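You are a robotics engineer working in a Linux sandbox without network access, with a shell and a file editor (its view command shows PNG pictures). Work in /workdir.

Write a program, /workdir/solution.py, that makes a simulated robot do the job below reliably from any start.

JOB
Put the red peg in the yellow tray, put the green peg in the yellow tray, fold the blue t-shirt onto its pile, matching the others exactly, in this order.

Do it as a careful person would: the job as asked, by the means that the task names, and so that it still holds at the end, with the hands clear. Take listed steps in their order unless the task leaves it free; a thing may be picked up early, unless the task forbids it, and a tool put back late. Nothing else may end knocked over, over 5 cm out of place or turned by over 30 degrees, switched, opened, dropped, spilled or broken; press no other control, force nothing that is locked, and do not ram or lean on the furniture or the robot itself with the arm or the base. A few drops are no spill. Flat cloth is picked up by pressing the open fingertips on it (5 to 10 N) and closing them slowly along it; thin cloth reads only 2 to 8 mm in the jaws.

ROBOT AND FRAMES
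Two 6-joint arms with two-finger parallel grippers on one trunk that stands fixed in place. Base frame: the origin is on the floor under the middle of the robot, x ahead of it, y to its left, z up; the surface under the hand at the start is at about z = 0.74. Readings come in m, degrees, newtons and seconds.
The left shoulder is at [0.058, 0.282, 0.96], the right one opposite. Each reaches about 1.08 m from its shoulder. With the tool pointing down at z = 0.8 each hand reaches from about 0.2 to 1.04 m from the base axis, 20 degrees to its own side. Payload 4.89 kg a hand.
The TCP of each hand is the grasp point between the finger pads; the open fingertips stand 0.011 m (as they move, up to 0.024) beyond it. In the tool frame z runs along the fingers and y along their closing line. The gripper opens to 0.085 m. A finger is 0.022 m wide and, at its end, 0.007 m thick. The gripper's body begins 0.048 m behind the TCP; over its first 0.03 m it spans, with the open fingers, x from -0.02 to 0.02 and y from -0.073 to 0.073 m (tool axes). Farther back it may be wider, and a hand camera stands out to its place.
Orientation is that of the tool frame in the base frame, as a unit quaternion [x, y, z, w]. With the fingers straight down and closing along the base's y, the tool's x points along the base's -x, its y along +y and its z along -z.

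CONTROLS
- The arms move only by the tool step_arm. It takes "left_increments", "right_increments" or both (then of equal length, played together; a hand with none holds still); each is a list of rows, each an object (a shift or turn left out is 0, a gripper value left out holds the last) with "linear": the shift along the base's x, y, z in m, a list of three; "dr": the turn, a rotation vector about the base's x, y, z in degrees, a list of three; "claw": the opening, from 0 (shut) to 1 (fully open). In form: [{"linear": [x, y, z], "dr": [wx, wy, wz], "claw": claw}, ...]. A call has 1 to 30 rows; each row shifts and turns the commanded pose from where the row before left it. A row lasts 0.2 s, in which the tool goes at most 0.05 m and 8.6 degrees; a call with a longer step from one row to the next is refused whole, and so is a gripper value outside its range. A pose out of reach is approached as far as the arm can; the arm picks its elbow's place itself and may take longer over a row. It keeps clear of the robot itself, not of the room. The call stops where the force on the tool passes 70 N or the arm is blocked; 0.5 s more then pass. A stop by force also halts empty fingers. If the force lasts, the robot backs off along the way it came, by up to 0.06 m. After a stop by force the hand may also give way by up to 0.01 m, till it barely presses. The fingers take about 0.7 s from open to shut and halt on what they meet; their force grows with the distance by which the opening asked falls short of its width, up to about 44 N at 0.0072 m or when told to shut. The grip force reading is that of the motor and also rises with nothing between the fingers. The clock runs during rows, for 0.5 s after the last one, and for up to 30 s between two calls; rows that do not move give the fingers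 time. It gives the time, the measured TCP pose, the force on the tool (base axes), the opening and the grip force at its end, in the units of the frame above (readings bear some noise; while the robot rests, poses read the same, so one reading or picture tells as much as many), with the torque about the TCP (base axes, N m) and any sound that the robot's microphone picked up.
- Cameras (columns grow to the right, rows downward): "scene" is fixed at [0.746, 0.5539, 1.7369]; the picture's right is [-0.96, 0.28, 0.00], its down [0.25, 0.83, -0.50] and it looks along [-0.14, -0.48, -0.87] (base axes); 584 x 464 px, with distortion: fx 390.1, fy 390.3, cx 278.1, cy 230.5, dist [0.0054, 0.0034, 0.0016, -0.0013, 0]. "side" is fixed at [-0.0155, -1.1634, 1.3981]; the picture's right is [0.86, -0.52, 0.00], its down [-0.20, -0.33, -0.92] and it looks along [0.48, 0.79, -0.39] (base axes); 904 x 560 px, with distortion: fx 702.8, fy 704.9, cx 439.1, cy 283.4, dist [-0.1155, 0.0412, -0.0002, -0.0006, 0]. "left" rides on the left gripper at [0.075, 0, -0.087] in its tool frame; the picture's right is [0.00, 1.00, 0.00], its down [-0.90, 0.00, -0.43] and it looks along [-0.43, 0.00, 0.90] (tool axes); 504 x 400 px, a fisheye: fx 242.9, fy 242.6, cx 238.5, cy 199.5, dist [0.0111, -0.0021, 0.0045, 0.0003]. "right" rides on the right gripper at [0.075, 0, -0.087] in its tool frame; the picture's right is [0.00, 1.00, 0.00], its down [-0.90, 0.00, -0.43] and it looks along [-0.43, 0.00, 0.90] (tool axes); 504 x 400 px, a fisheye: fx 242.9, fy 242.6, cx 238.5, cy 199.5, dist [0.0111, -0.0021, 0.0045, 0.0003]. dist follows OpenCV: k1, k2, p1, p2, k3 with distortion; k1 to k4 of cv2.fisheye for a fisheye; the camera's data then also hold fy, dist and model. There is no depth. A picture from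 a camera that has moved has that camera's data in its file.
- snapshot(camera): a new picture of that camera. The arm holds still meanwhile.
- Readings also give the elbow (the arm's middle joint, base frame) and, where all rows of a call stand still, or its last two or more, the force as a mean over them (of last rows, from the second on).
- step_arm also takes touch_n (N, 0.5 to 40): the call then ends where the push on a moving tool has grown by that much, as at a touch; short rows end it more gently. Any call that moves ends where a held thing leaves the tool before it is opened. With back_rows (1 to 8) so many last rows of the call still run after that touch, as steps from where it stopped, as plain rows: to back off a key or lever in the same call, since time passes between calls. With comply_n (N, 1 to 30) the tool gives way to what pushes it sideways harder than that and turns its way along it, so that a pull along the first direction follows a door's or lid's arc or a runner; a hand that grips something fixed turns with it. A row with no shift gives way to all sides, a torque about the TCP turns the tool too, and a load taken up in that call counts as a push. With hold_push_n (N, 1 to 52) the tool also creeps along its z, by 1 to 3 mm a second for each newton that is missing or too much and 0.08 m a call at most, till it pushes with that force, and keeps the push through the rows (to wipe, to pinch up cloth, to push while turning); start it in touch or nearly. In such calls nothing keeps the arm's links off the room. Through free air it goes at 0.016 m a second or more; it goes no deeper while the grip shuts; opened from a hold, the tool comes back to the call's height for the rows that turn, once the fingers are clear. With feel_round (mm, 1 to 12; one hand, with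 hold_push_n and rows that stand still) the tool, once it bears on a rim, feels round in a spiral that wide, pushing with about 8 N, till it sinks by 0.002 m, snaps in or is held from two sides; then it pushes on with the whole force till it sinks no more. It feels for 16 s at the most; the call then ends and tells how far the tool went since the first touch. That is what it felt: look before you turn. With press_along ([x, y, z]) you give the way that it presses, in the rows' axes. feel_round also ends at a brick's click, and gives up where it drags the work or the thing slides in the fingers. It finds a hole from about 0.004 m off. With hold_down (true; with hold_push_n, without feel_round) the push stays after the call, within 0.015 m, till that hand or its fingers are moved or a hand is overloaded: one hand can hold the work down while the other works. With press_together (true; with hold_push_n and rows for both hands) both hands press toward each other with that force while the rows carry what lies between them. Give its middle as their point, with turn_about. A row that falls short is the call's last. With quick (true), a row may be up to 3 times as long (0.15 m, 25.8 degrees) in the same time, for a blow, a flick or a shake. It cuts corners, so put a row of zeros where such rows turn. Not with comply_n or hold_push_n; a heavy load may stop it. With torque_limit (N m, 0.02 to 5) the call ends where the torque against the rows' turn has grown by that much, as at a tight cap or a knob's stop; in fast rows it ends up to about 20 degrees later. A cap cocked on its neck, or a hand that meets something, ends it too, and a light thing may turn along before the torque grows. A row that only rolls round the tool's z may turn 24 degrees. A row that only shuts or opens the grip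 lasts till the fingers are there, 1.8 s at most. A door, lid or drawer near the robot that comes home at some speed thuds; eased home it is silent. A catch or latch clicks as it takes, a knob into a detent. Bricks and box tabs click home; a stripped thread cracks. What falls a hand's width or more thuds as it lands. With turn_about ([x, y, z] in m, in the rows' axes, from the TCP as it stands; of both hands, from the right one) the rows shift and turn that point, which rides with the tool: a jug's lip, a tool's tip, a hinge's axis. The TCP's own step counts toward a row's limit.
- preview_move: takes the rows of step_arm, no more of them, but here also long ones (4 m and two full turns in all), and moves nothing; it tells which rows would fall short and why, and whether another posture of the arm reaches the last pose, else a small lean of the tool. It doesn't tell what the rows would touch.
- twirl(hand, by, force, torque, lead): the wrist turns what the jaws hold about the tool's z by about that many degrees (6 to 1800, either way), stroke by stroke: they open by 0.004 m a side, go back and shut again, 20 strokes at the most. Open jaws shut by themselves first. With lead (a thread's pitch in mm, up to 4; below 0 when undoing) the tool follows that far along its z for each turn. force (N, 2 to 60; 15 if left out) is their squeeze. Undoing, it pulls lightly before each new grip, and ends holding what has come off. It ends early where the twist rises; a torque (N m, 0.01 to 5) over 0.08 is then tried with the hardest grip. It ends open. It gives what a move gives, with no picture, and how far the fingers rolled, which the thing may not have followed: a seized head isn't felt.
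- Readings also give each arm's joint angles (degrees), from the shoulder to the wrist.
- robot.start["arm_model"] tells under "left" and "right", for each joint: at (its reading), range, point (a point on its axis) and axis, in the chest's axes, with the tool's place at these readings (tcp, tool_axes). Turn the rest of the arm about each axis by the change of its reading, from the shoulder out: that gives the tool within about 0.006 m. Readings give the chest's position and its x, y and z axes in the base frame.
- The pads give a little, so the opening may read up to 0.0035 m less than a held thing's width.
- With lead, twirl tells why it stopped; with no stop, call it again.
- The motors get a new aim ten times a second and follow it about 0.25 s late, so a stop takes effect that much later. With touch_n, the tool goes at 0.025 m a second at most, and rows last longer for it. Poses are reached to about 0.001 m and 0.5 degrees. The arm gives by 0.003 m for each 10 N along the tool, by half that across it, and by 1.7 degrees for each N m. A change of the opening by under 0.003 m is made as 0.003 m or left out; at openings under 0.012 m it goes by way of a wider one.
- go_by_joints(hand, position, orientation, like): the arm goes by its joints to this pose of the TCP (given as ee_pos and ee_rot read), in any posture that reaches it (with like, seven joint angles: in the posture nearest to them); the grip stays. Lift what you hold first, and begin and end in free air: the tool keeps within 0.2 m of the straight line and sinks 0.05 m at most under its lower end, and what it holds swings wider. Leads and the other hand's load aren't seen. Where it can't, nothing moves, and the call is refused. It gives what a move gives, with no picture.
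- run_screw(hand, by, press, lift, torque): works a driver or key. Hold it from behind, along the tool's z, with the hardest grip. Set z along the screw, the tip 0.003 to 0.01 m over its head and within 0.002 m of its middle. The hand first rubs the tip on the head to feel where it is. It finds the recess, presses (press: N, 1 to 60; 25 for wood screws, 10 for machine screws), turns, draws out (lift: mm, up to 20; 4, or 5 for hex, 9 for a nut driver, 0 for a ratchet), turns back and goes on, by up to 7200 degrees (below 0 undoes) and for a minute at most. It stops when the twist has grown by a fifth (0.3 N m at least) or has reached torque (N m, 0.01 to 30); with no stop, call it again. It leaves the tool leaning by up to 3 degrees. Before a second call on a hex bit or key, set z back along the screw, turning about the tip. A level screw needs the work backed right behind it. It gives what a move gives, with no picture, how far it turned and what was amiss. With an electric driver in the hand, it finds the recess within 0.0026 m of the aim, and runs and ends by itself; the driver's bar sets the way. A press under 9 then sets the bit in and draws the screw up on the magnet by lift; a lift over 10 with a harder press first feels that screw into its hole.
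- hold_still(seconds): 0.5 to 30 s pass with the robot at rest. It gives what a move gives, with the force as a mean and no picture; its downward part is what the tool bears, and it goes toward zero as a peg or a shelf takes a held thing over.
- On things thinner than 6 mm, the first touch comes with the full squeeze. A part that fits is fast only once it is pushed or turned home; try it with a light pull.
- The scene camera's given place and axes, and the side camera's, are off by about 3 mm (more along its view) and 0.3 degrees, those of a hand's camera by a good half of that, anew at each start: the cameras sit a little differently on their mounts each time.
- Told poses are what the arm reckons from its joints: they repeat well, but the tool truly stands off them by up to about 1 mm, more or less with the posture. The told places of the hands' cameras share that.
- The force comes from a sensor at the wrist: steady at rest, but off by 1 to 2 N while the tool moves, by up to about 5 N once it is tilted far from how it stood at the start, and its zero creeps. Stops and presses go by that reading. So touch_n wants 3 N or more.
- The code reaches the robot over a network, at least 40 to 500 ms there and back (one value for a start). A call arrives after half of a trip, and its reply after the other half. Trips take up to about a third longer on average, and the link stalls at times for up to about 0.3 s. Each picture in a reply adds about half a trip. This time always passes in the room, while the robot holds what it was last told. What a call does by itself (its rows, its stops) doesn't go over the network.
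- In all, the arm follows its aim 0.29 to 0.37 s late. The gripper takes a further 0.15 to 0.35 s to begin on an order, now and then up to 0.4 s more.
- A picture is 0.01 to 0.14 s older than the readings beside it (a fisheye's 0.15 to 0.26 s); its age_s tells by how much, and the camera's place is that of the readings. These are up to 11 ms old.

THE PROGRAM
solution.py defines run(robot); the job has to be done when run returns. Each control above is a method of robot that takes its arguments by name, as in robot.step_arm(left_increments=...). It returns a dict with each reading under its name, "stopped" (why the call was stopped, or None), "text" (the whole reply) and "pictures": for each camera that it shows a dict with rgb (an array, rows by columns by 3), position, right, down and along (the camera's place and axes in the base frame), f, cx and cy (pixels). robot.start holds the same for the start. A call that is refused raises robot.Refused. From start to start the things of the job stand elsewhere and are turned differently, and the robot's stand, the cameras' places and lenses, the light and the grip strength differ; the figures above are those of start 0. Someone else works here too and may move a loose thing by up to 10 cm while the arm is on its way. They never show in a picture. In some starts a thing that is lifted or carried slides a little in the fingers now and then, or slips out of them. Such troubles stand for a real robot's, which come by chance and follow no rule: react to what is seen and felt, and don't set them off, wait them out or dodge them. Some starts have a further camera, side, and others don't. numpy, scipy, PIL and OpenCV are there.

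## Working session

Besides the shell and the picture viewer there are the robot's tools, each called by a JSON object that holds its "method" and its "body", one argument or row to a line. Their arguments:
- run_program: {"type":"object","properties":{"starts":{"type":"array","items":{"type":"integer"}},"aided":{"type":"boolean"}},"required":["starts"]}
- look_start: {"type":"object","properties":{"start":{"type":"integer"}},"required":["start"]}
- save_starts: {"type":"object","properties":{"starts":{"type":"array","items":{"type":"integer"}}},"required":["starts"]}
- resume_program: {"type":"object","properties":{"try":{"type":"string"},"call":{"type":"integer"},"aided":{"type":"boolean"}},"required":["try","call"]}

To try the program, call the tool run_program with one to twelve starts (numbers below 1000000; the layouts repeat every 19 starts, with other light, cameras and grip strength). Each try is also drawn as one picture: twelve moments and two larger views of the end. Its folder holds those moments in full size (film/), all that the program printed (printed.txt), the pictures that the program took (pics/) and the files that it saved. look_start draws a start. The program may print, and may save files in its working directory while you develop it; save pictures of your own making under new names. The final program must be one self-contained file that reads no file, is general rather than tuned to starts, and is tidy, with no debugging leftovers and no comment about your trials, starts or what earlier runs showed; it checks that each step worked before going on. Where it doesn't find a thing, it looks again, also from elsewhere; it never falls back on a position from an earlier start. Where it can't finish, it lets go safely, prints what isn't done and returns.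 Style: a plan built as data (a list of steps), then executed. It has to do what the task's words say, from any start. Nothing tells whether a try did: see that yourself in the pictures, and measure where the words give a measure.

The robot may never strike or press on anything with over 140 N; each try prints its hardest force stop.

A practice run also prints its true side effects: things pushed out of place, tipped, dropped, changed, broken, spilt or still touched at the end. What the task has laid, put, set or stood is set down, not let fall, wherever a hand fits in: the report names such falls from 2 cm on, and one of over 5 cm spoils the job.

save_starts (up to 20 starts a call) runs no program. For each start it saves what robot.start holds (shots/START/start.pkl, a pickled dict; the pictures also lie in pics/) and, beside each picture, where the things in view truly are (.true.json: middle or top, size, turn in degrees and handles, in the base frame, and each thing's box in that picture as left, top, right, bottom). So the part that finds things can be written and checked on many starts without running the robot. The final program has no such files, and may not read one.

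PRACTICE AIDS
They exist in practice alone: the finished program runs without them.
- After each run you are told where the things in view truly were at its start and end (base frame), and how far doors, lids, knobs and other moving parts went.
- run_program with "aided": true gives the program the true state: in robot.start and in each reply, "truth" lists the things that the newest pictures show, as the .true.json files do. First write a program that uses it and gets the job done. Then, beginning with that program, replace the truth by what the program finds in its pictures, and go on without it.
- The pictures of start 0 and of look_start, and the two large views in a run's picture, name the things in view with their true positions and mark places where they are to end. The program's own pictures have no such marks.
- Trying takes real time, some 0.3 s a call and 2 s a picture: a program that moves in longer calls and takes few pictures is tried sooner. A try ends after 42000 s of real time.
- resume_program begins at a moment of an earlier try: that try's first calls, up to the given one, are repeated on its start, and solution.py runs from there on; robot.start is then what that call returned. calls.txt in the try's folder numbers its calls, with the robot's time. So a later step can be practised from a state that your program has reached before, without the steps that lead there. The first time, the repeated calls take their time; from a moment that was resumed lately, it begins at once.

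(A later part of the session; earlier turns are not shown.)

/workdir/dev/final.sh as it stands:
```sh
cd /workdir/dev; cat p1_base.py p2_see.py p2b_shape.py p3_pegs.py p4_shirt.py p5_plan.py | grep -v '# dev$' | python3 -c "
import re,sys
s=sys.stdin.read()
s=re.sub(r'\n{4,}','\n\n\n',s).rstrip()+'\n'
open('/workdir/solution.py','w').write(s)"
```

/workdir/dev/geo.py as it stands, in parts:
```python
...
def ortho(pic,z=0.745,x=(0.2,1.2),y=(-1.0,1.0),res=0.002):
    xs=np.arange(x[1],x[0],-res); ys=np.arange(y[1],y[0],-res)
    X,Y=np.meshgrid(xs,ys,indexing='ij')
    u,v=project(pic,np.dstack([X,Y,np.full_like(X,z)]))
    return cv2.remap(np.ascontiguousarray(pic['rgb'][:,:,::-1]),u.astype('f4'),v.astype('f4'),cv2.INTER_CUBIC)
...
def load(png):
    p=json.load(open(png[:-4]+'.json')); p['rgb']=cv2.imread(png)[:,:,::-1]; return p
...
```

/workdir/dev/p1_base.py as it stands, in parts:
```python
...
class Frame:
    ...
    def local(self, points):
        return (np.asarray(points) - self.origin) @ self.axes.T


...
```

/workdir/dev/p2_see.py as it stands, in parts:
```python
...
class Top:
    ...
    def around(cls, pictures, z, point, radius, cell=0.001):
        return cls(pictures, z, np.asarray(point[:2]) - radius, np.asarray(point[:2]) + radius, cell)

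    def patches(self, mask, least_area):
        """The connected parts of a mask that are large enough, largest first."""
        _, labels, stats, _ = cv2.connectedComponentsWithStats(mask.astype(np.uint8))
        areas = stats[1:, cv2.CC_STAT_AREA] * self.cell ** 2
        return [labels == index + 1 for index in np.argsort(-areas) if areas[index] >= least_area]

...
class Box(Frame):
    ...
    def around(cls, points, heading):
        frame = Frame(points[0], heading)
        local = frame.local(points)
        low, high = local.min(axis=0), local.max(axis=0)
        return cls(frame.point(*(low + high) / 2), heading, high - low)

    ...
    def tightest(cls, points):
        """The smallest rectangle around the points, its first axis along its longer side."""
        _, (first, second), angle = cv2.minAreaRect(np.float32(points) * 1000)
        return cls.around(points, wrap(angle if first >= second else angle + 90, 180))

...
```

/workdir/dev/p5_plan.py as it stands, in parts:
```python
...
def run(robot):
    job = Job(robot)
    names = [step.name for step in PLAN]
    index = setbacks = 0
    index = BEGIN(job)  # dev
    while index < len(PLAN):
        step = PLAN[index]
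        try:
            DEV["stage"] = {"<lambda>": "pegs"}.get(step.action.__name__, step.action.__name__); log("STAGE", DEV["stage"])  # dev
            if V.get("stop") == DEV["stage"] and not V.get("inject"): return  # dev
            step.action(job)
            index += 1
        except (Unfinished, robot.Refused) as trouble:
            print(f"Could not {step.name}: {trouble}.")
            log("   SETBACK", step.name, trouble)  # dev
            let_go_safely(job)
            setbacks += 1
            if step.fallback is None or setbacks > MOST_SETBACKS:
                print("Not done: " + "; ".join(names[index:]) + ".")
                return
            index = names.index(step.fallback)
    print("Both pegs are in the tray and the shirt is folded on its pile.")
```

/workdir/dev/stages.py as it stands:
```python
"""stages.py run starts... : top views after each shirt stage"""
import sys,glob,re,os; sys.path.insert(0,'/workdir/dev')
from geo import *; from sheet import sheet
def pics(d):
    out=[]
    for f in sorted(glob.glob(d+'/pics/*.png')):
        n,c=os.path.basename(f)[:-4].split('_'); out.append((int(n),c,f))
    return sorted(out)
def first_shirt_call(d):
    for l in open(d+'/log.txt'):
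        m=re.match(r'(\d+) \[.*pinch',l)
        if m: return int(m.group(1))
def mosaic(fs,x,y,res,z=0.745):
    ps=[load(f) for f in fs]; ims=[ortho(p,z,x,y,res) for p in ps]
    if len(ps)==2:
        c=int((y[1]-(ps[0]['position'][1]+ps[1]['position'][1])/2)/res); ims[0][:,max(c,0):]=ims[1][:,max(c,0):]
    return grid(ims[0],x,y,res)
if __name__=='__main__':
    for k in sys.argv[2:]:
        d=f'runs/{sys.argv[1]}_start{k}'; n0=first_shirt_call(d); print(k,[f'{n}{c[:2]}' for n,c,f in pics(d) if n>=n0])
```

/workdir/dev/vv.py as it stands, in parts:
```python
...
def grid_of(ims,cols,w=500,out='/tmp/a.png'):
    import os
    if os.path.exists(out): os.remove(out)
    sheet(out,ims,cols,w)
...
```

```bash
cd /workdir; sed -i 's/except (Unfinished, robot.Refused) as trouble/except (Unfinished, ValueError, robot.Refused) as trouble/' dev/p5_plan.py; sh dev/final.sh; python3 - <<'E'
import ast,re,collections
s=open('solution.py').read(); t=ast.parse(s)
names=[]
for n in ast.walk(t):
    if isinstance(n,(ast.FunctionDef,ast.ClassDef)): names.append(n.name)
    if isinstance(n,ast.Name) and isinstance(n.ctx,ast.Store): names.append(n.id)
    if isinstance(n,ast.alias): names.append(n.asname or n.name)
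    if isinstance(n,ast.Attribute) and isinstance(n.ctx,ast.Store): names.append(n.attr)
print('once:',[n for n in set(names) if len(re.findall(r'\b'+n+r'\b',s))<2])
for f in ast.walk(t):
    if isinstance(f,ast.FunctionDef):
        st={n.id for n in ast.walk(f) if isinstance(n,ast.Name) and isinstance(n.ctx,ast.Store)}|{a.arg for a in f.args.args}
        ld={n.id for n in ast.walk(f) if isinstance(n,ast.Name) and isinstance(n.ctx,ast.Load)}
        if st-ld-{'_','self'}: print(f.name,st-ld)
import builtins
G={}; exec(s,G)
allst={n.id for n in ast.walk(t) if isinstance(n,ast.Name) and isinstance(n.ctx,ast.Store)}|{a.arg for n in ast.walk(t) if isinstance(n,ast.arguments) for a in n.args+n.kwonlyargs+[x for x in (n.vararg,n.kwarg) if x]}|{n.name for n in ast.walk(t) if isinstance(n,ast.FunctionDef)}
print('undefined:',{n.id for n in ast.walk(t) if isinstance(n,ast.Name)}-allst-set(G)-set(dir(builtins)))
E
awk 'length>120' solution.py; sed -n '/^# -* the pegs/,/^# -* handling cloth/p' solution.py | sed -n '1,125p'; tail -45 solution.py
```

```text
once: []
undefined: {'trouble'}
# ---------------------------------------------------------------- the pegs

PEG_MIDDLE = 0.009
TRAY_FLOOR, TRAY_RIM = 0.004, 0.03
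PILE_TOP = TABLE + 0.039
PEG_OPENING = 0.046
OVER_TABLE, OVER_RIM, OVER_CLOTH = 0.028, 0.043, 0.075  # heights at which a peg is carried
OTHER = {"red": "green", "green": "red"}
MOST_PEG_MOVES = 14


def peg_grip(point, floor, yaw, lean):
    """The tool pose that holds a peg lying on the floor at point, along the heading yaw."""
    rot = tool(yaw, lean, yaw)
    tilt = np.radians(abs(lean))
    z = floor + 0.003 + TIPS * np.cos(tilt) + 0.011 * np.sin(tilt)
    return at(point - 0.015 * rot.apply([0, 0, 1])[:2], z), rot


def peg_lean(hand, point, yaw, leans=(0, 10, -10, 20, -20), spares=(0.022, 0.01)):
    """The least lean along the peg with which the hand can take it and lift it, or None."""
    for spare in spares:
        for lean in leans:
            pos, rot = peg_grip(point, TABLE, yaw, lean)
            if reaches(hand, pos + [0, 0, 0.03], rot, spare):
                return lean
    return None


def aim_at_peg(job, hand, colour, peg):
    """Bring the open hand over the peg until a close look finds it where it was expected."""
    for _ in range(4):
        job.arms.go(hand, hover(hand, peg.origin, TABLE + 0.17, peg.heading, 1.0))
        top = Top.around([job.arms.picture(hand)], TABLE + PEG_MIDDLE, peg.origin, 0.17)
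        seen = find_peg(top, colour, job.table)
        if seen is None:
            break
        if length(seen.origin - peg.origin) < 0.02 and abs(wrap(seen.heading - peg.heading, 180)) < 20:
            return Box(seen.origin, peg.heading + wrap(seen.heading - peg.heading, 180), seen.size), top
        peg = seen
    return None, None


def sweep(job, hand, line, start, end, height):
    """Take the shut fingertips along a line at this height, pushing what lies between start and end."""
    aims = [hold(hand, at(line.point(along), TABLE + height + rise), wrap(line.heading + 90, 180))
            for along, rise in ((start, 0.05), (start, 0), (end, 0), (end, 0.08))]
    job.arms.go(hand, aims[0]._replace(claw=0.0))
    job.arms.go(hand, aims[1], aims[1], aims[2], aims[2], aims[3], step=0.015)


def draw_near(job, hand, peg):
    """Reach past a peg that lies too far away to be gripped, and draw it toward the arm."""
    outward = Frame(peg.origin, heading_of(peg.origin - arm_base(hand)[:2]))
    sweep(job, hand, outward, 0.035 + 0.025 * abs(way(peg.heading - outward.heading)[0]), -0.09, 0.007)


def draw_clear(job, hand, peg, top, room):
    """Grip a hemmed-in peg wherever the fingers have room, across it or else end to end, and draw it into the open."""
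    def leeway(grip):
        frame, opening, _ = grip
        swept = [frame.point(x, y * (opening / 2 + 0.007)) for x in (-0.011, 0.011) for y in np.linspace(-1, 1, 7)]
        return min(top.sample(room, swept).min(), 0.008)

    arms = job.arms
    across = [(Frame(peg.point(along), peg.heading), 0.036, 0.003) for along in (0, -0.012, 0.012, -0.024, 0.024)]
    by_ends = [(Frame(peg.point(0, left), wrap(peg.heading + 90, 180)), OPENING, -0.006) for left in (0, -0.007, 0.007)]
    best = max(across + by_ends, key=leeway)
    frame, opening, height = best
    away = max(range(0, 360, 15), key=lambda heading: top.sample(room, peg.origin + 0.04 * way(heading)))
    aim = hold(hand, at(frame.origin, TABLE + height), frame.heading)
    arms.go(hand, Aim(aim.pos + [0, 0, 0.055], aim.rot, claw(opening)))
    if arms.go(hand, Aim(aim.pos), touch_n=5):
        arms.go(hand, Aim(claw=claw(opening - 0.024)))
        arms.go(hand, Aim(aim.pos + at((0.05 if leeway(best) else 0.015) * way(away), 0.002)), step=0.015)
    let_go(job, hand, opening)


def close_on_peg(job, hand, peg, lean, on_cloth):
    """Shut the fingers on the peg. On cloth they first feel for it and back off, so as not to pinch it up."""
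    arms = job.arms
    pos, rot = peg_grip(peg.origin, TABLE, peg.heading, lean)
    arms.go(hand, Aim(pos + [0, 0, 0.045], rot, claw(PEG_OPENING)))
    arms.go(hand, Aim(pos - [0, 0, 0.008 * on_cloth]), touch_n=5)
    if on_cloth:
        arms.go(hand, Aim(arms.pos[hand] + [0, 0, 0.008]))
    arms.go(hand, Aim(claw=0.0))
    return holds_peg(job, hand)


def take_peg(job, hand, colour, peg):
    """Grip the peg and give the heading and lean of the grip, or else move it to where it can be gripped."""
    peg, top = aim_at_peg(job, hand, colour, peg)
    if peg is None:
        return None
    room = top.distance_to(job.tray.holds(top.xy) | without_specks(top.colour[OTHER[colour]] | top.cloth))
    lean, on_cloth = peg_lean(hand, peg.origin, peg.heading), bool(top.sample(top.cloth, peg.origin))
    if lean is None:
        draw_near(job, hand, peg)
    elif top.sample(room, peg.origin) < PEG_OPENING / 2 + 0.011 and not on_cloth:
        draw_clear(job, hand, peg, top, room)
    elif close_on_peg(job, hand, peg, lean, on_cloth):
        return peg.heading, lean
    else:
        let_go(job, hand, PEG_OPENING)
    return None


def let_go(job, hand, opening):
    arms = job.arms
    arms.go(hand, Aim(claw=claw(opening)))
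    back = arms.pos[hand] - 0.06 * arms.rot[hand].apply([0, 0, 1])
    arms.go(hand, Aim(back), hover(hand, back, TABLE + 0.19, 0.0, 1.0))


def holds_peg(job, hand):
    return 0.008 < job.arms.width(hand) < 0.03 and "left the tool" not in (job.arms.reading["stopped"] or "")


def crosses(top, to_cloth, start, end):
    """Whether the straight way from start to end comes close to cloth, other than in leaving it."""
    line = np.linspace(start, end, 30)
    return (top.sample(to_cloth, line) <= np.minimum(0.7 * np.linalg.norm(line - start, axis=1), 0.04)).any()


    Step("slide the shirt within reach", slide_bundle, "check the half fold"),
    Step("slide the pile within reach", bring_pile_near, "check the half fold"),
    Step("lay the shirt on the pile", lay_on_pile, "check the half fold"),
    Step("slide the pile back", put_pile_back),
    Step("pat the shoulders flat", pat_shoulders),
    Step("check the result", check_result),
]
MOST_SETBACKS = 6


def let_go_safely(job):
    """Lay down whatever the hands hold, drawing it over the table clear of the front edge, then open and raise them."""
    arms = job.arms
    arms.take_readings()
    holding = [hand for hand in HANDS if arms.width(hand) < 0.03]
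    if not holding or job.table is None:
        return
    x, _, z = np.mean([fingertips(arms, hand) for hand in holding], axis=0)
    descent = max(z - PILE_TOP - 0.03, 0)
    inward = max(job.table.near + 0.08 - x, 0)
    draw = np.clip(job.table.near + (0.15 if x > job.table.near + 0.3 else 0.33) - x - inward,
                   -0.8 * descent, 0.8 * descent)
    arms.move({hand: [hold(hand, fingertips(arms, hand) + shift, *angles_of(arms.rot[hand]))
                      for shift in ([inward, 0, 0], [inward + draw, 0, -descent])] for hand in holding}, 0.04)
    release(job, *holding)


def run(robot):
    job = Job(robot)
    names = [step.name for step in PLAN]
    index = setbacks = 0
    while index < len(PLAN):
        step = PLAN[index]
        try:
            step.action(job)
            index += 1
        except (Unfinished, ValueError, robot.Refused) as trouble:
            print(f"Could not {step.name}: {trouble}.")
            let_go_safely(job)
            setbacks += 1
            if step.fallback is None or setbacks > MOST_SETBACKS:
                print("Not done: " + "; ".join(names[index:]) + ".")
                return
            index = names.index(step.fallback)
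    print("Both pegs are in the tray and the shirt is folded on its pile.")
```

```bash
cd /workdir; cp solution.py final_038.txt; md5sum solution.py
```

```text
91cfd012edb21f09b29a8774083f25fb  solution.py
```

{"method": "run_program", "body": {
  "starts": [57,58,59,60,61,62]
}}

```text
start 57: the program ran to its end; ended at 261 s after 133 calls; force stops 0; side effects: none; picture: runs/038_start57/film.png
truly, at the start (base frame, m): red peg middle [0.707, 0.401, 0.748], turned 88.0 degrees; peg tray top [0.78, -0.44, 0.744], turned -90.0 degrees; green peg middle [0.77, 0.426, 0.748], turned 123.0 degrees; blue t-shirt middle [0.582, 0.017, 0.749], its own corners (two of the hem, then the upper outer ends) [[0.611, -0.001, 0.767], [0.553, 0.109, 0.75], [0.649, -0.08, 0.771], [0.55, 0.338, 0.741]], the middle of its top edge [0.744, 0.006, 0.742], 43% lying open; folded blue t-shirt middle [0.514, -0.444, 0.769], turned -88.0 degrees; folded blue t-shirt middle [0.532, -0.449, 0.749], turned -91.0 degrees
truly, at the end (base frame, m): red peg middle [0.776, -0.463, 0.752], turned 2.0 degrees; peg tray top [0.78, -0.44, 0.744], turned -90.0 degrees; green peg middle [0.776, -0.416, 0.752], turned 178.0 degrees; blue t-shirt middle [0.49, -0.429, 0.791], its own corners (two of the hem, then the upper outer ends) [[0.595, -0.325, 0.796], [0.625, -0.481, 0.789], [0.552, -0.393, 0.784], [0.485, -0.336, 0.796]], the middle of its top edge [0.675, -0.43, 0.781], 30% lying open; folded blue t-shirt middle [0.514, -0.444, 0.769], turned -88.0 degrees; folded blue t-shirt middle [0.532, -0.449, 0.749], turned -91.0 degrees
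Both pegs are in the tray and the shirt is folded on its pile.

start 58: the program ran to its end; ended at 288 s after 144 calls; force stops 0; side effects: none; picture: runs/038_start58/film.png
truly, at the start (base frame, m): red peg middle [0.635, 0.483, 0.748], turned 136.0 degrees; peg tray top [0.73, -0.39, 0.744], turned -90.0 degrees; green peg middle [0.414, 0.593, 0.748], turned 102.0 degrees; blue t-shirt middle [0.478, 0.073, 0.749], its own corners (two of the hem, then the upper outer ends) [[0.502, 0.048, 0.767], [0.474, 0.169, 0.75], [0.518, -0.038, 0.771], [0.531, 0.392, 0.741]], the middle of its top edge [0.633, 0.021, 0.742], 44% lying open; folded blue t-shirt middle [0.471, -0.409, 0.769], turned -87.0 degrees; yellow tray middle [0.73, -0.39, 0.755], turned -90.0 degrees; folded blue t-shirt middle [0.488, -0.413, 0.749], turned -89.0 degrees
truly, at the end (base frame, m): red peg middle [0.725, -0.413, 0.752], turned 177.0 degrees; peg tray top [0.73, -0.39, 0.744], turned -90.0 degrees; green peg middle [0.727, -0.367, 0.752], turned 177.0 degrees; blue t-shirt middle [0.455, -0.405, 0.791], its own corners (two of the hem, then the upper outer ends) [[0.577, -0.285, 0.794], [0.584, -0.457, 0.792], [0.517, -0.355, 0.799], [0.451, -0.332, 0.784]], the middle of its top edge [0.636, -0.372, 0.781], 29% lying open; folded blue t-shirt middle [0.471, -0.409, 0.769], turned -87.0 degrees; folded blue t-shirt middle [0.488, -0.413, 0.749], turned -89.0 degrees; yellow tray middle [0.73, -0.39, 0.755], turned -90.0 degrees
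Both pegs are in the tray and the shirt is folded on its pile.

start 59: the program ran to its end; ended at 244 s after 120 calls; force stops 0; side effects: none; picture: runs/038_start59/film.png
truly, at the start (base frame, m): red peg middle [0.622, 0.29, 0.748], turned -162.0 degrees; peg tray top [0.83, -0.54, 0.744], turned -90.0 degrees; green peg middle [0.883, 0.214, 0.748], turned -105.0 degrees; blue t-shirt middle [0.601, -0.088, 0.749], its own corners (two of the hem, then the upper outer ends) [[0.623, -0.114, 0.767], [0.602, 0.009, 0.75], [0.634, -0.201, 0.771], [0.672, 0.227, 0.741]], the middle of its top edge [0.751, -0.149, 0.742], 43% lying open; folded blue t-shirt middle [0.56, -0.574, 0.769], turned -86.0 degrees
truly, at the end (base frame, m): red peg middle [0.831, -0.565, 0.752], turned 178.0 degrees; peg tray top [0.83, -0.541, 0.744], turned -90.0 degrees; green peg middle [0.828, -0.517, 0.752], turned 179.0 degrees; blue t-shirt middle [0.545, -0.581, 0.791], its own corners (two of the hem, then the upper outer ends) [[0.674, -0.482, 0.794], [0.69, -0.638, 0.786], [0.588, -0.55, 0.792], [0.508, -0.511, 0.801]], the middle of its top edge [0.731, -0.58, 0.781], 30% lying open; folded blue t-shirt middle [0.56, -0.574, 0.769], turned -86.0 degrees; folded blue t-shirt middle [0.576, -0.578, 0.749], turned -89.0 degrees
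Both pegs are in the tray and the shirt is folded on its pile.

start 60: the program ran to its end; ended at 306 s after 124 calls; force stops 0; side effects: none; picture: runs/038_start60/film.png
truly, at the start (base frame, m): red peg middle [0.677, 0.299, 0.748], turned 116.0 degrees; peg tray top [0.78, -0.49, 0.744], turned -90.0 degrees; green peg middle [0.838, 0.257, 0.748], turned 95.0 degrees; blue t-shirt middle [0.521, -0.057, 0.749], its own corners (two of the hem, then the upper outer ends) [[0.547, -0.08, 0.767], [0.507, 0.038, 0.75], [0.571, -0.164, 0.771], [0.543, 0.265, 0.741]], the middle of its top edge [0.679, -0.095, 0.742], 44% lying open; folded blue t-shirt middle [0.522, -0.486, 0.769], turned -89.0 degrees; folded blue t-shirt middle [0.54, -0.493, 0.749], turned -91.0 degrees; yellow tray middle [0.78, -0.49, 0.755], turned -90.0 degrees
truly, at the end (base frame, m): red peg middle [0.781, -0.511, 0.752], turned 180.0 degrees; peg tray top [0.78, -0.49, 0.744], turned -90.0 degrees; green peg middle [0.777, -0.465, 0.752], turned 179.0 degrees; blue t-shirt middle [0.508, -0.484, 0.791], its own corners (two of the hem, then the upper outer ends) [[0.639, -0.432, 0.793], [0.645, -0.543, 0.786], [0.541, -0.45, 0.803], [0.487, -0.432, 0.8]], the middle of its top edge [0.695, -0.473, 0.781], 29% lying open; folded blue t-shirt middle [0.522, -0.486, 0.769], turned -89.0 degrees; folded blue t-shirt middle [0.54, -0.493, 0.749], turned -91.0 degrees; yellow tray middle [0.78, -0.49, 0.755], turned -90.0 degrees
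Both pegs are in the tray and the shirt is folded on its pile.

start 61: the program ran to its end; ended at 354 s after 151 calls; force stops 0; side effects: none; picture: runs/038_start61/film.png
truly, at the start (base frame, m): red peg middle [0.721, 0.437, 0.748], turned 94.0 degrees; peg tray top [0.88, -0.49, 0.744], turned -90.0 degrees; green peg middle [0.907, 0.302, 0.748], turned -121.0 degrees; blue t-shirt middle [0.64, -0.028, 0.749], its own corners (two of the hem, then the upper outer ends) [[0.663, -0.054, 0.767], [0.637, 0.068, 0.75], [0.677, -0.141, 0.771], [0.698, 0.289, 0.741]], the middle of its top edge [0.793, -0.084, 0.742], 44% lying open; folded blue t-shirt middle [0.611, -0.525, 0.769], turned -91.0 degrees; folded blue t-shirt middle [0.628, -0.534, 0.749], turned -94.0 degrees
truly, at the end (base frame, m): red peg middle [0.879, -0.516, 0.752], turned 180.0 degrees; peg tray top [0.88, -0.49, 0.744], turned -90.0 degrees; green peg middle [0.877, -0.465, 0.752], turned 178.0 degrees; blue t-shirt middle [0.591, -0.524, 0.791], its own corners (two of the hem, then the upper outer ends) [[0.712, -0.438, 0.79], [0.702, -0.595, 0.793], [0.657, -0.492, 0.798], [0.589, -0.454, 0.802]], the middle of its top edge [0.771, -0.525, 0.781], 30% lying open; folded blue t-shirt middle [0.611, -0.525, 0.769], turned -91.0 degrees; folded blue t-shirt middle [0.628, -0.534, 0.749], turned -94.0 degrees
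Both pegs are in the tray and the shirt is folded on its pile.

start 62: the program ran to its end; ended at 283 s after 132 calls; force stops 0; side effects: none; picture: runs/038_start62/film.png
truly, at the start (base frame, m): red peg middle [0.693, 0.313, 0.748], turned 23.0 degrees; peg tray top [0.78, -0.49, 0.744], turned -90.0 degrees; green peg middle [0.818, 0.288, 0.748], turned -155.0 degrees; blue t-shirt middle [0.5, -0.032, 0.749], its own corners (two of the hem, then the upper outer ends) [[0.528, -0.053, 0.767], [0.48, 0.062, 0.75], [0.558, -0.136, 0.771], [0.5, 0.29, 0.741]], the middle of its top edge [0.661, -0.059, 0.742], 44% lying open; folded blue t-shirt middle [0.517, -0.503, 0.769], turned -85.0 degrees; yellow tray middle [0.78, -0.49, 0.755], turned -90.0 degrees; folded blue t-shirt middle [0.534, -0.504, 0.749], turned -87.0 degrees
truly, at the end (base frame, m): red peg middle [0.78, -0.518, 0.752], turned -1.0 degrees; peg tray top [0.78, -0.49, 0.744], turned -90.0 degrees; green peg middle [0.78, -0.47, 0.752], turned -179.0 degrees; blue t-shirt middle [0.504, -0.508, 0.791], its own corners (two of the hem, then the upper outer ends) [[0.625, -0.402, 0.789], [0.647, -0.57, 0.789], [0.551, -0.473, 0.802], [0.509, -0.463, 0.788]], the middle of its top edge [0.688, -0.495, 0.781], 30% lying open; folded blue t-shirt middle [0.517, -0.503, 0.769], turned -85.0 degrees; folded blue t-shirt middle [0.534, -0.504, 0.749], turned -87.0 degrees; yellow tray middle [0.78, -0.49, 0.755], turned -90.0 degrees
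Both pegs are in the tray and the shirt is folded on its pile.
```

```bash
cd /workdir; md5sum solution.py; ls runs/038_start57 runs/038_start57/film; ls runs/038_start57/pics | tail -4; cat dev/res.py; cat dev/side.py
```

```text
91cfd012edb21f09b29a8774083f25fb  solution.py
runs/038_start57:
calls.txt
film
film.png
pics
printed.txt
solution.py

runs/038_start57/film:
00_0s.png
01_19s.png
02_38s.png
03_50s.png
04_70s.png
05_90s.png
06_108s.png
07_136s.png
08_166s.png
09_188s.png
10_222s.png
11_261s.png
147_right.json
147_right.png
163_right.json
163_right.png
"""res.py run starts: bundle (/tmp/b.png), final (/tmp/a.png) + log lines"""
from vv import *
r=sys.argv[1]; ims=[]; fin=[]
for s in sys.argv[2:]:
    a=allsn(r,s)
    n=[x[1] for x in a if x[0]=='check_half_fold' and x[2]=='right']
    if n:
        im=ortho(load(P(r,s,n[0])),0.76,(0.33,0.81),(-0.36,0.12),0.001); cv2.putText(im,f'{r}/{s}',(5,25),0,0.8,(0,0,255),2); ims.append(im)
    n=[x[1] for x in a if x[2]=='right'][-1]
    im=T(r,s,n,0.79,0.24); cv2.putText(im,f'{r}/{s}',(5,25),0,0.8,(0,0,255),2); fin.append(im)
    print('==',s,flush=True); os.system(f"grep -E '^   (flat|one side|strip|bundle|neck by|on pile|SETBACK|SHORT|slide|push|pile)' /workdir/runs/{r}_start{s}/log.txt | cut -c1-260")
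grid_of(ims,3,600,'/tmp/b.png'); grid_of(fin,3,600)
"""side.py run starts: crop of the last film frame round the pile -> /tmp/c.png"""
import sys, glob, cv2, numpy as np
from vv import grid_of
r=sys.argv[1]; ims=[]
for s in sys.argv[2:]:
    im=cv2.imread(sorted(glob.glob(f'/workdir/runs/{r}_start{s}/film/*.png'))[-1]); f=im.astype(float)+4
    m=((f[...,0]>1.8*f[...,2])&(f[...,0]>1.35*f[...,1])).astype('u1'); n,l,st,c=cv2.connectedComponentsWithStats(cv2.morphologyEx(m,cv2.MORPH_CLOSE,np.ones((7,7))))
    i=1+st[1:,4].argmax(); u,v=c[i].astype(int); w=int(max(st[i,2],st[i,3])*.62)
    crop=cv2.copyMakeBorder(im,300,300,300,300,0)[v+300-w:v+300+w,u+300-w:u+300+w]; crop=cv2.resize(crop,(600,600),interpolation=cv2.INTER_CUBIC)
    cv2.putText(crop,f'{r}/{s}',(5,25),0,0.8,(0,0,255),2); ims.append(crop)
grid_of(ims,3,600,'/tmp/c.png')
```

```bash
cd /workdir/dev; cat > fin.py <<'E'
"""fin.py run start:x,y,turn ...: last right picture drawn on the pile's top plane, true pile box in yellow -> /tmp/a.png"""
from vv import *
r=sys.argv[1]; ims=[]
for a in sys.argv[2:]:
    s,v=a.split(':'); x,y,t=map(float,v.split(','))
    p=load(sorted(glob.glob(f'/workdir/runs/{r}_start{s}/pics/*_right.png'))[-1]); w=.26; c=.0008
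    im=np.ascontiguousarray(ortho(p,0.79,(x-w,x+w),(y-w,y+w),c))
    h=np.radians(t+90); ax=np.array([[np.cos(h),np.sin(h)],[-np.sin(h),np.cos(h)]])
    q=np.array([[.186,.143],[.186,-.143],[-.186,-.143],[-.186,.143]])@ax
    cv2.polylines(im,[np.int32(np.c_[(w-q[:,1])/c,(w-q[:,0])/c])],True,(0,255,255),1)
    cv2.putText(im,f'{r}/{s}',(5,25),0,0.8,(0,0,255),2); ims.append(im)
grid_of(ims,3,640)
E
grep -n "def ortho" -A10 *.py | head -24; python3 fin.py 038 57:.514,-.444,-88 58:.471,-.409,-87 59:.56,-.574,-86 60:.522,-.486,-89 61:.611,-.525,-91 62:.517,-.503,-85; python3 side.py 038 57 58 59 60 61 62
```

```text
geo.py:14:def ortho(pic,z=0.745,x=(0.2,1.2),y=(-1.0,1.0),res=0.002):
geo.py-15-    xs=np.arange(x[1],x[0],-res); ys=np.arange(y[1],y[0],-res)
geo.py-16-    X,Y=np.meshgrid(xs,ys,indexing='ij')
geo.py-17-    u,v=project(pic,np.dstack([X,Y,np.full_like(X,z)]))
geo.py-18-    return cv2.remap(np.ascontiguousarray(pic['rgb'][:,:,::-1]),u.astype('f4'),v.astype('f4'),cv2.INTER_CUBIC)
geo.py-19-def grid(im,x=(0.2,1.2),y=(-1.0,1.0),res=0.002,step=0.1):
geo.py-20-    im=im.copy(); ov=im.copy()
geo.py-21-    for a in np.arange(np.ceil(x[0]/step)*step,x[1],step):
geo.py-22-        r=int(round((x[1]-a)/res)); cv2.line(ov,(0,r),(im.shape[1],r),(255,255,255),1)
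geo.py-23-    for b in np.arange(np.ceil(y[0]/step)*step,y[1],step):
geo.py-24-        c=int(round((y[1]-b)/res)); cv2.line(ov,(c,0),(c,im.shape[0]),(255,255,255),1)
```

View /tmp/a.png

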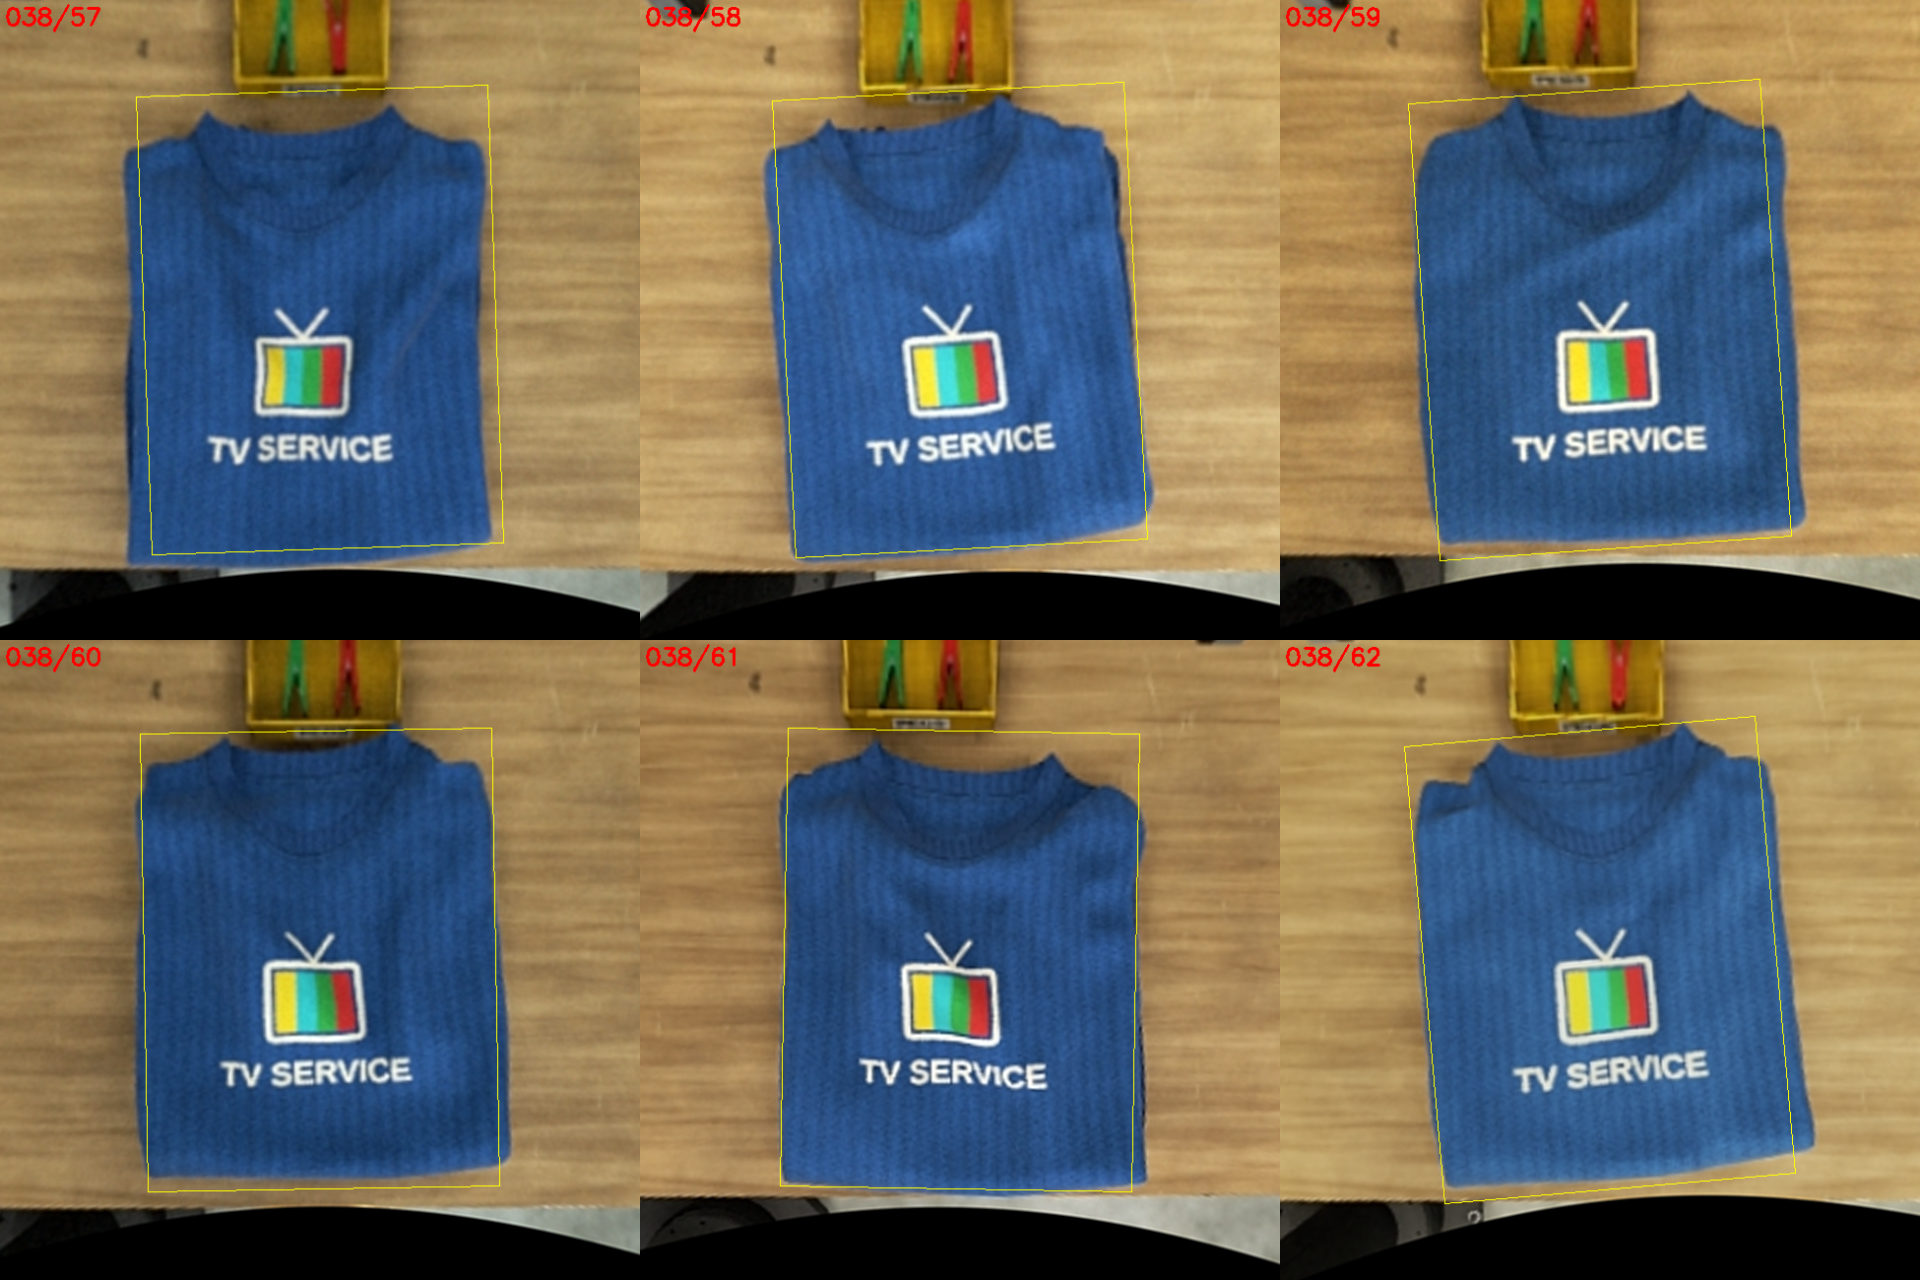

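View /tmp/c.png

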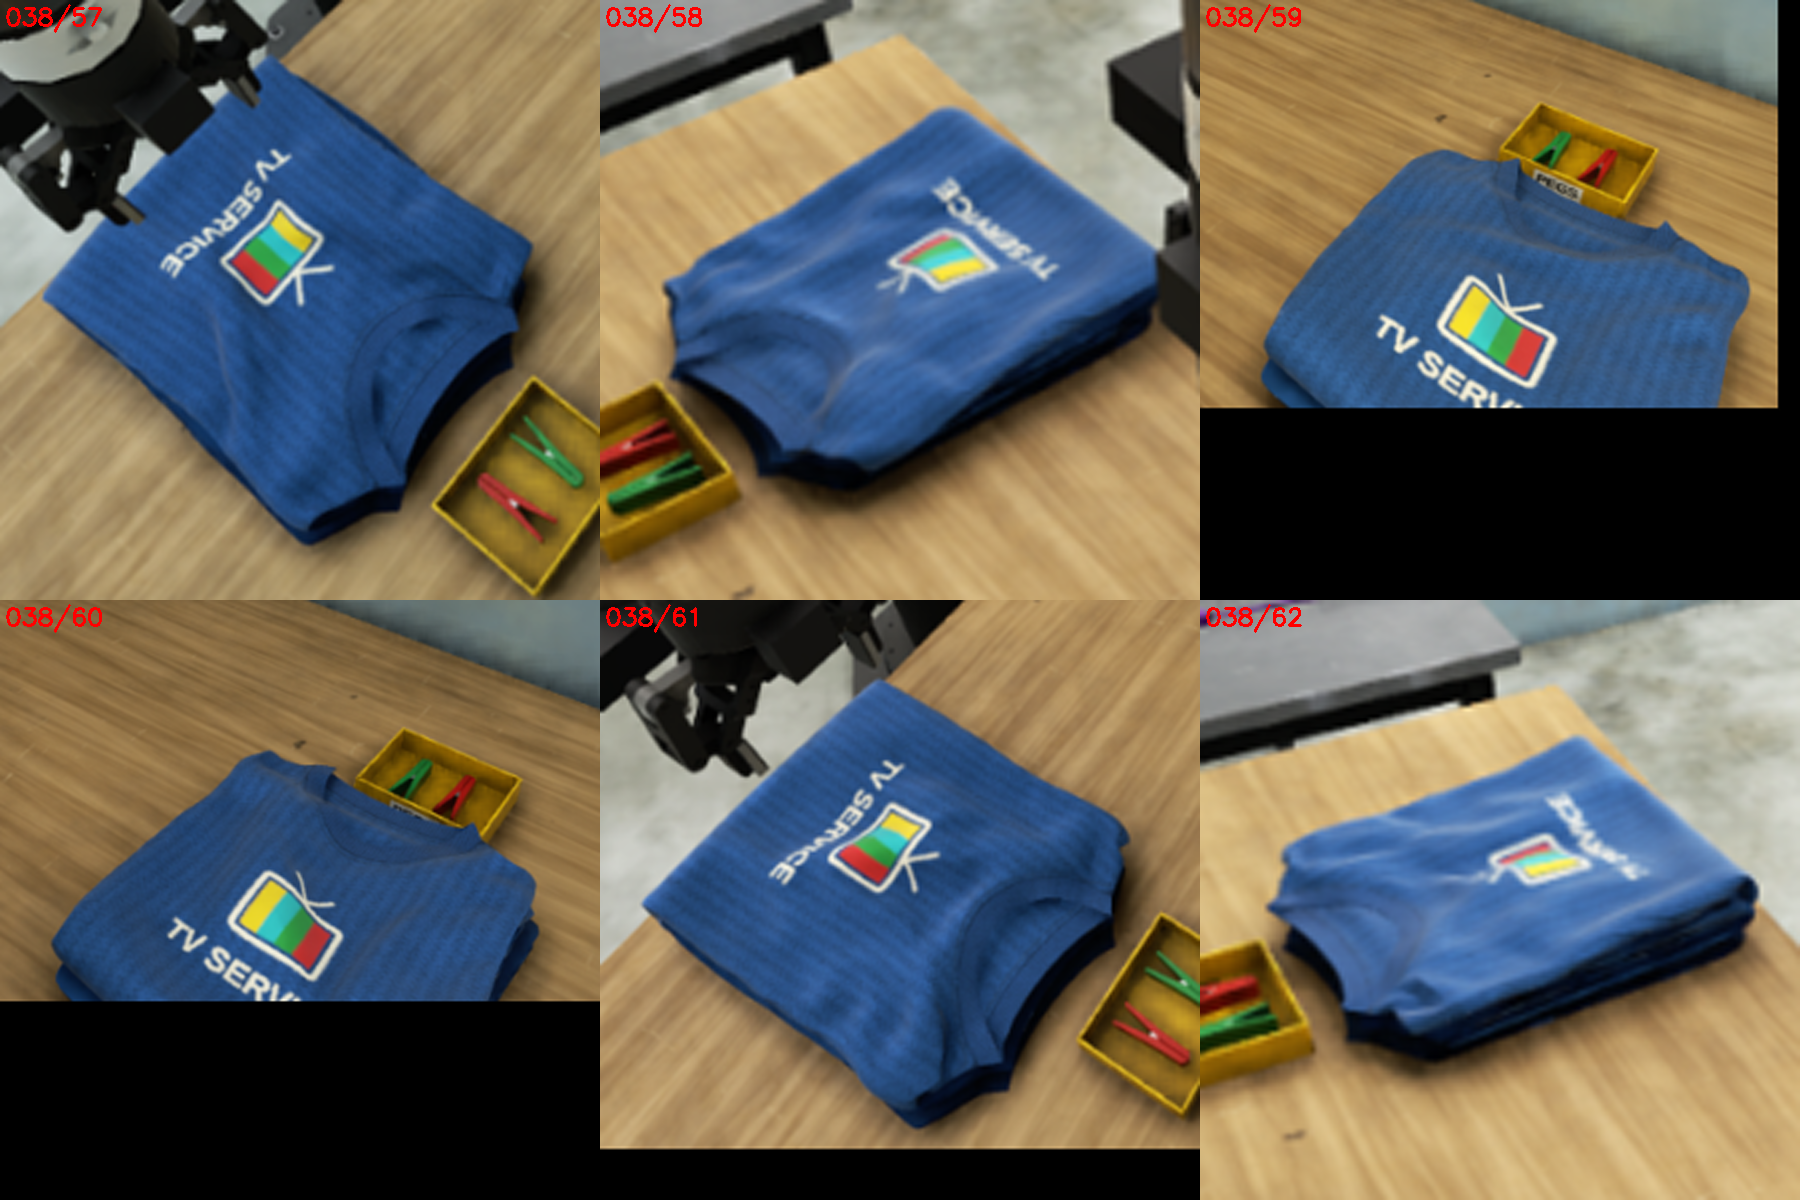

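```bash
cd /workdir/dev; cat > meas.py <<'E'
"""meas.py run start:x,y,turn ...: outline of the stack at the end against the true pile box (0.372 x 0.286)"""
from vv import *
G={}; exec(open('/workdir/final_038.txt').read(),G)
r=sys.argv[1]
for a in sys.argv[2:]:
    s,v=a.split(':'); x,y,t=map(float,v.split(','))
    p=load(sorted(glob.glob(f'/workdir/runs/{r}_start{s}/pics/*_right.png'))[-1])
    top=G['Top'].around([p],.793,(x,y),.3,.001); m=top.patches(top.cloth,.02)[0]; L=G['Frame']((x,y),t+90).local(top.xy[m])
    lo,hi=L.min(0),L.max(0); b=G['Box'].tightest(top.xy[m])
    print(s,'size cm',(100*b.size).round(1),'turn',round(b.heading-t-90,1),'out cm near/far/right/left',(100*np.array([-lo[0]-.186,hi[0]-.186,-lo[1]-.143,hi[1]-.143])).round(1))
E
python3 -W ignore meas.py 038 57:.514,-.444,-88 58:.471,-.409,-87 59:.56,-.574,-86 60:.522,-.486,-89 61:.611,-.525,-91 62:.517,-.503,-85; cd ..; grep -il "left the tool" runs/038_*/calls.txt; head -5 runs/038_start58/calls.txt | cut -c1-200
```

```text
57 size cm [36.6 29. ] turn -1.0 out cm near/far/right/left [ 1.1 -1.8 -0.8  1.8]
58 size cm [36.1 29. ] turn 1.8 out cm near/far/right/left [ 0.1 -1.   0.3  0.7]
59 size cm [35.6 30.3] turn -1.5 out cm near/far/right/left [-0.8 -0.5  1.2  0.5]
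60 size cm [36.2 29.8] turn 0.2 out cm near/far/right/left [-1.1  0.1  0.6  0.6]
61 size cm [36.3 29.1] turn 1.2 out cm near/far/right/left [ 0.3 -1.3  0.8  0.3]
62 size cm [35.6 30.2] turn 1.2 out cm near/far/right/left [-1.  -0.4  1.5  0.1]
1 2.7 s step_arm
2 2.8 s snapshot
3 3.0 s snapshot
4 4.3 s step_arm
5 4.4 s snapshot
```

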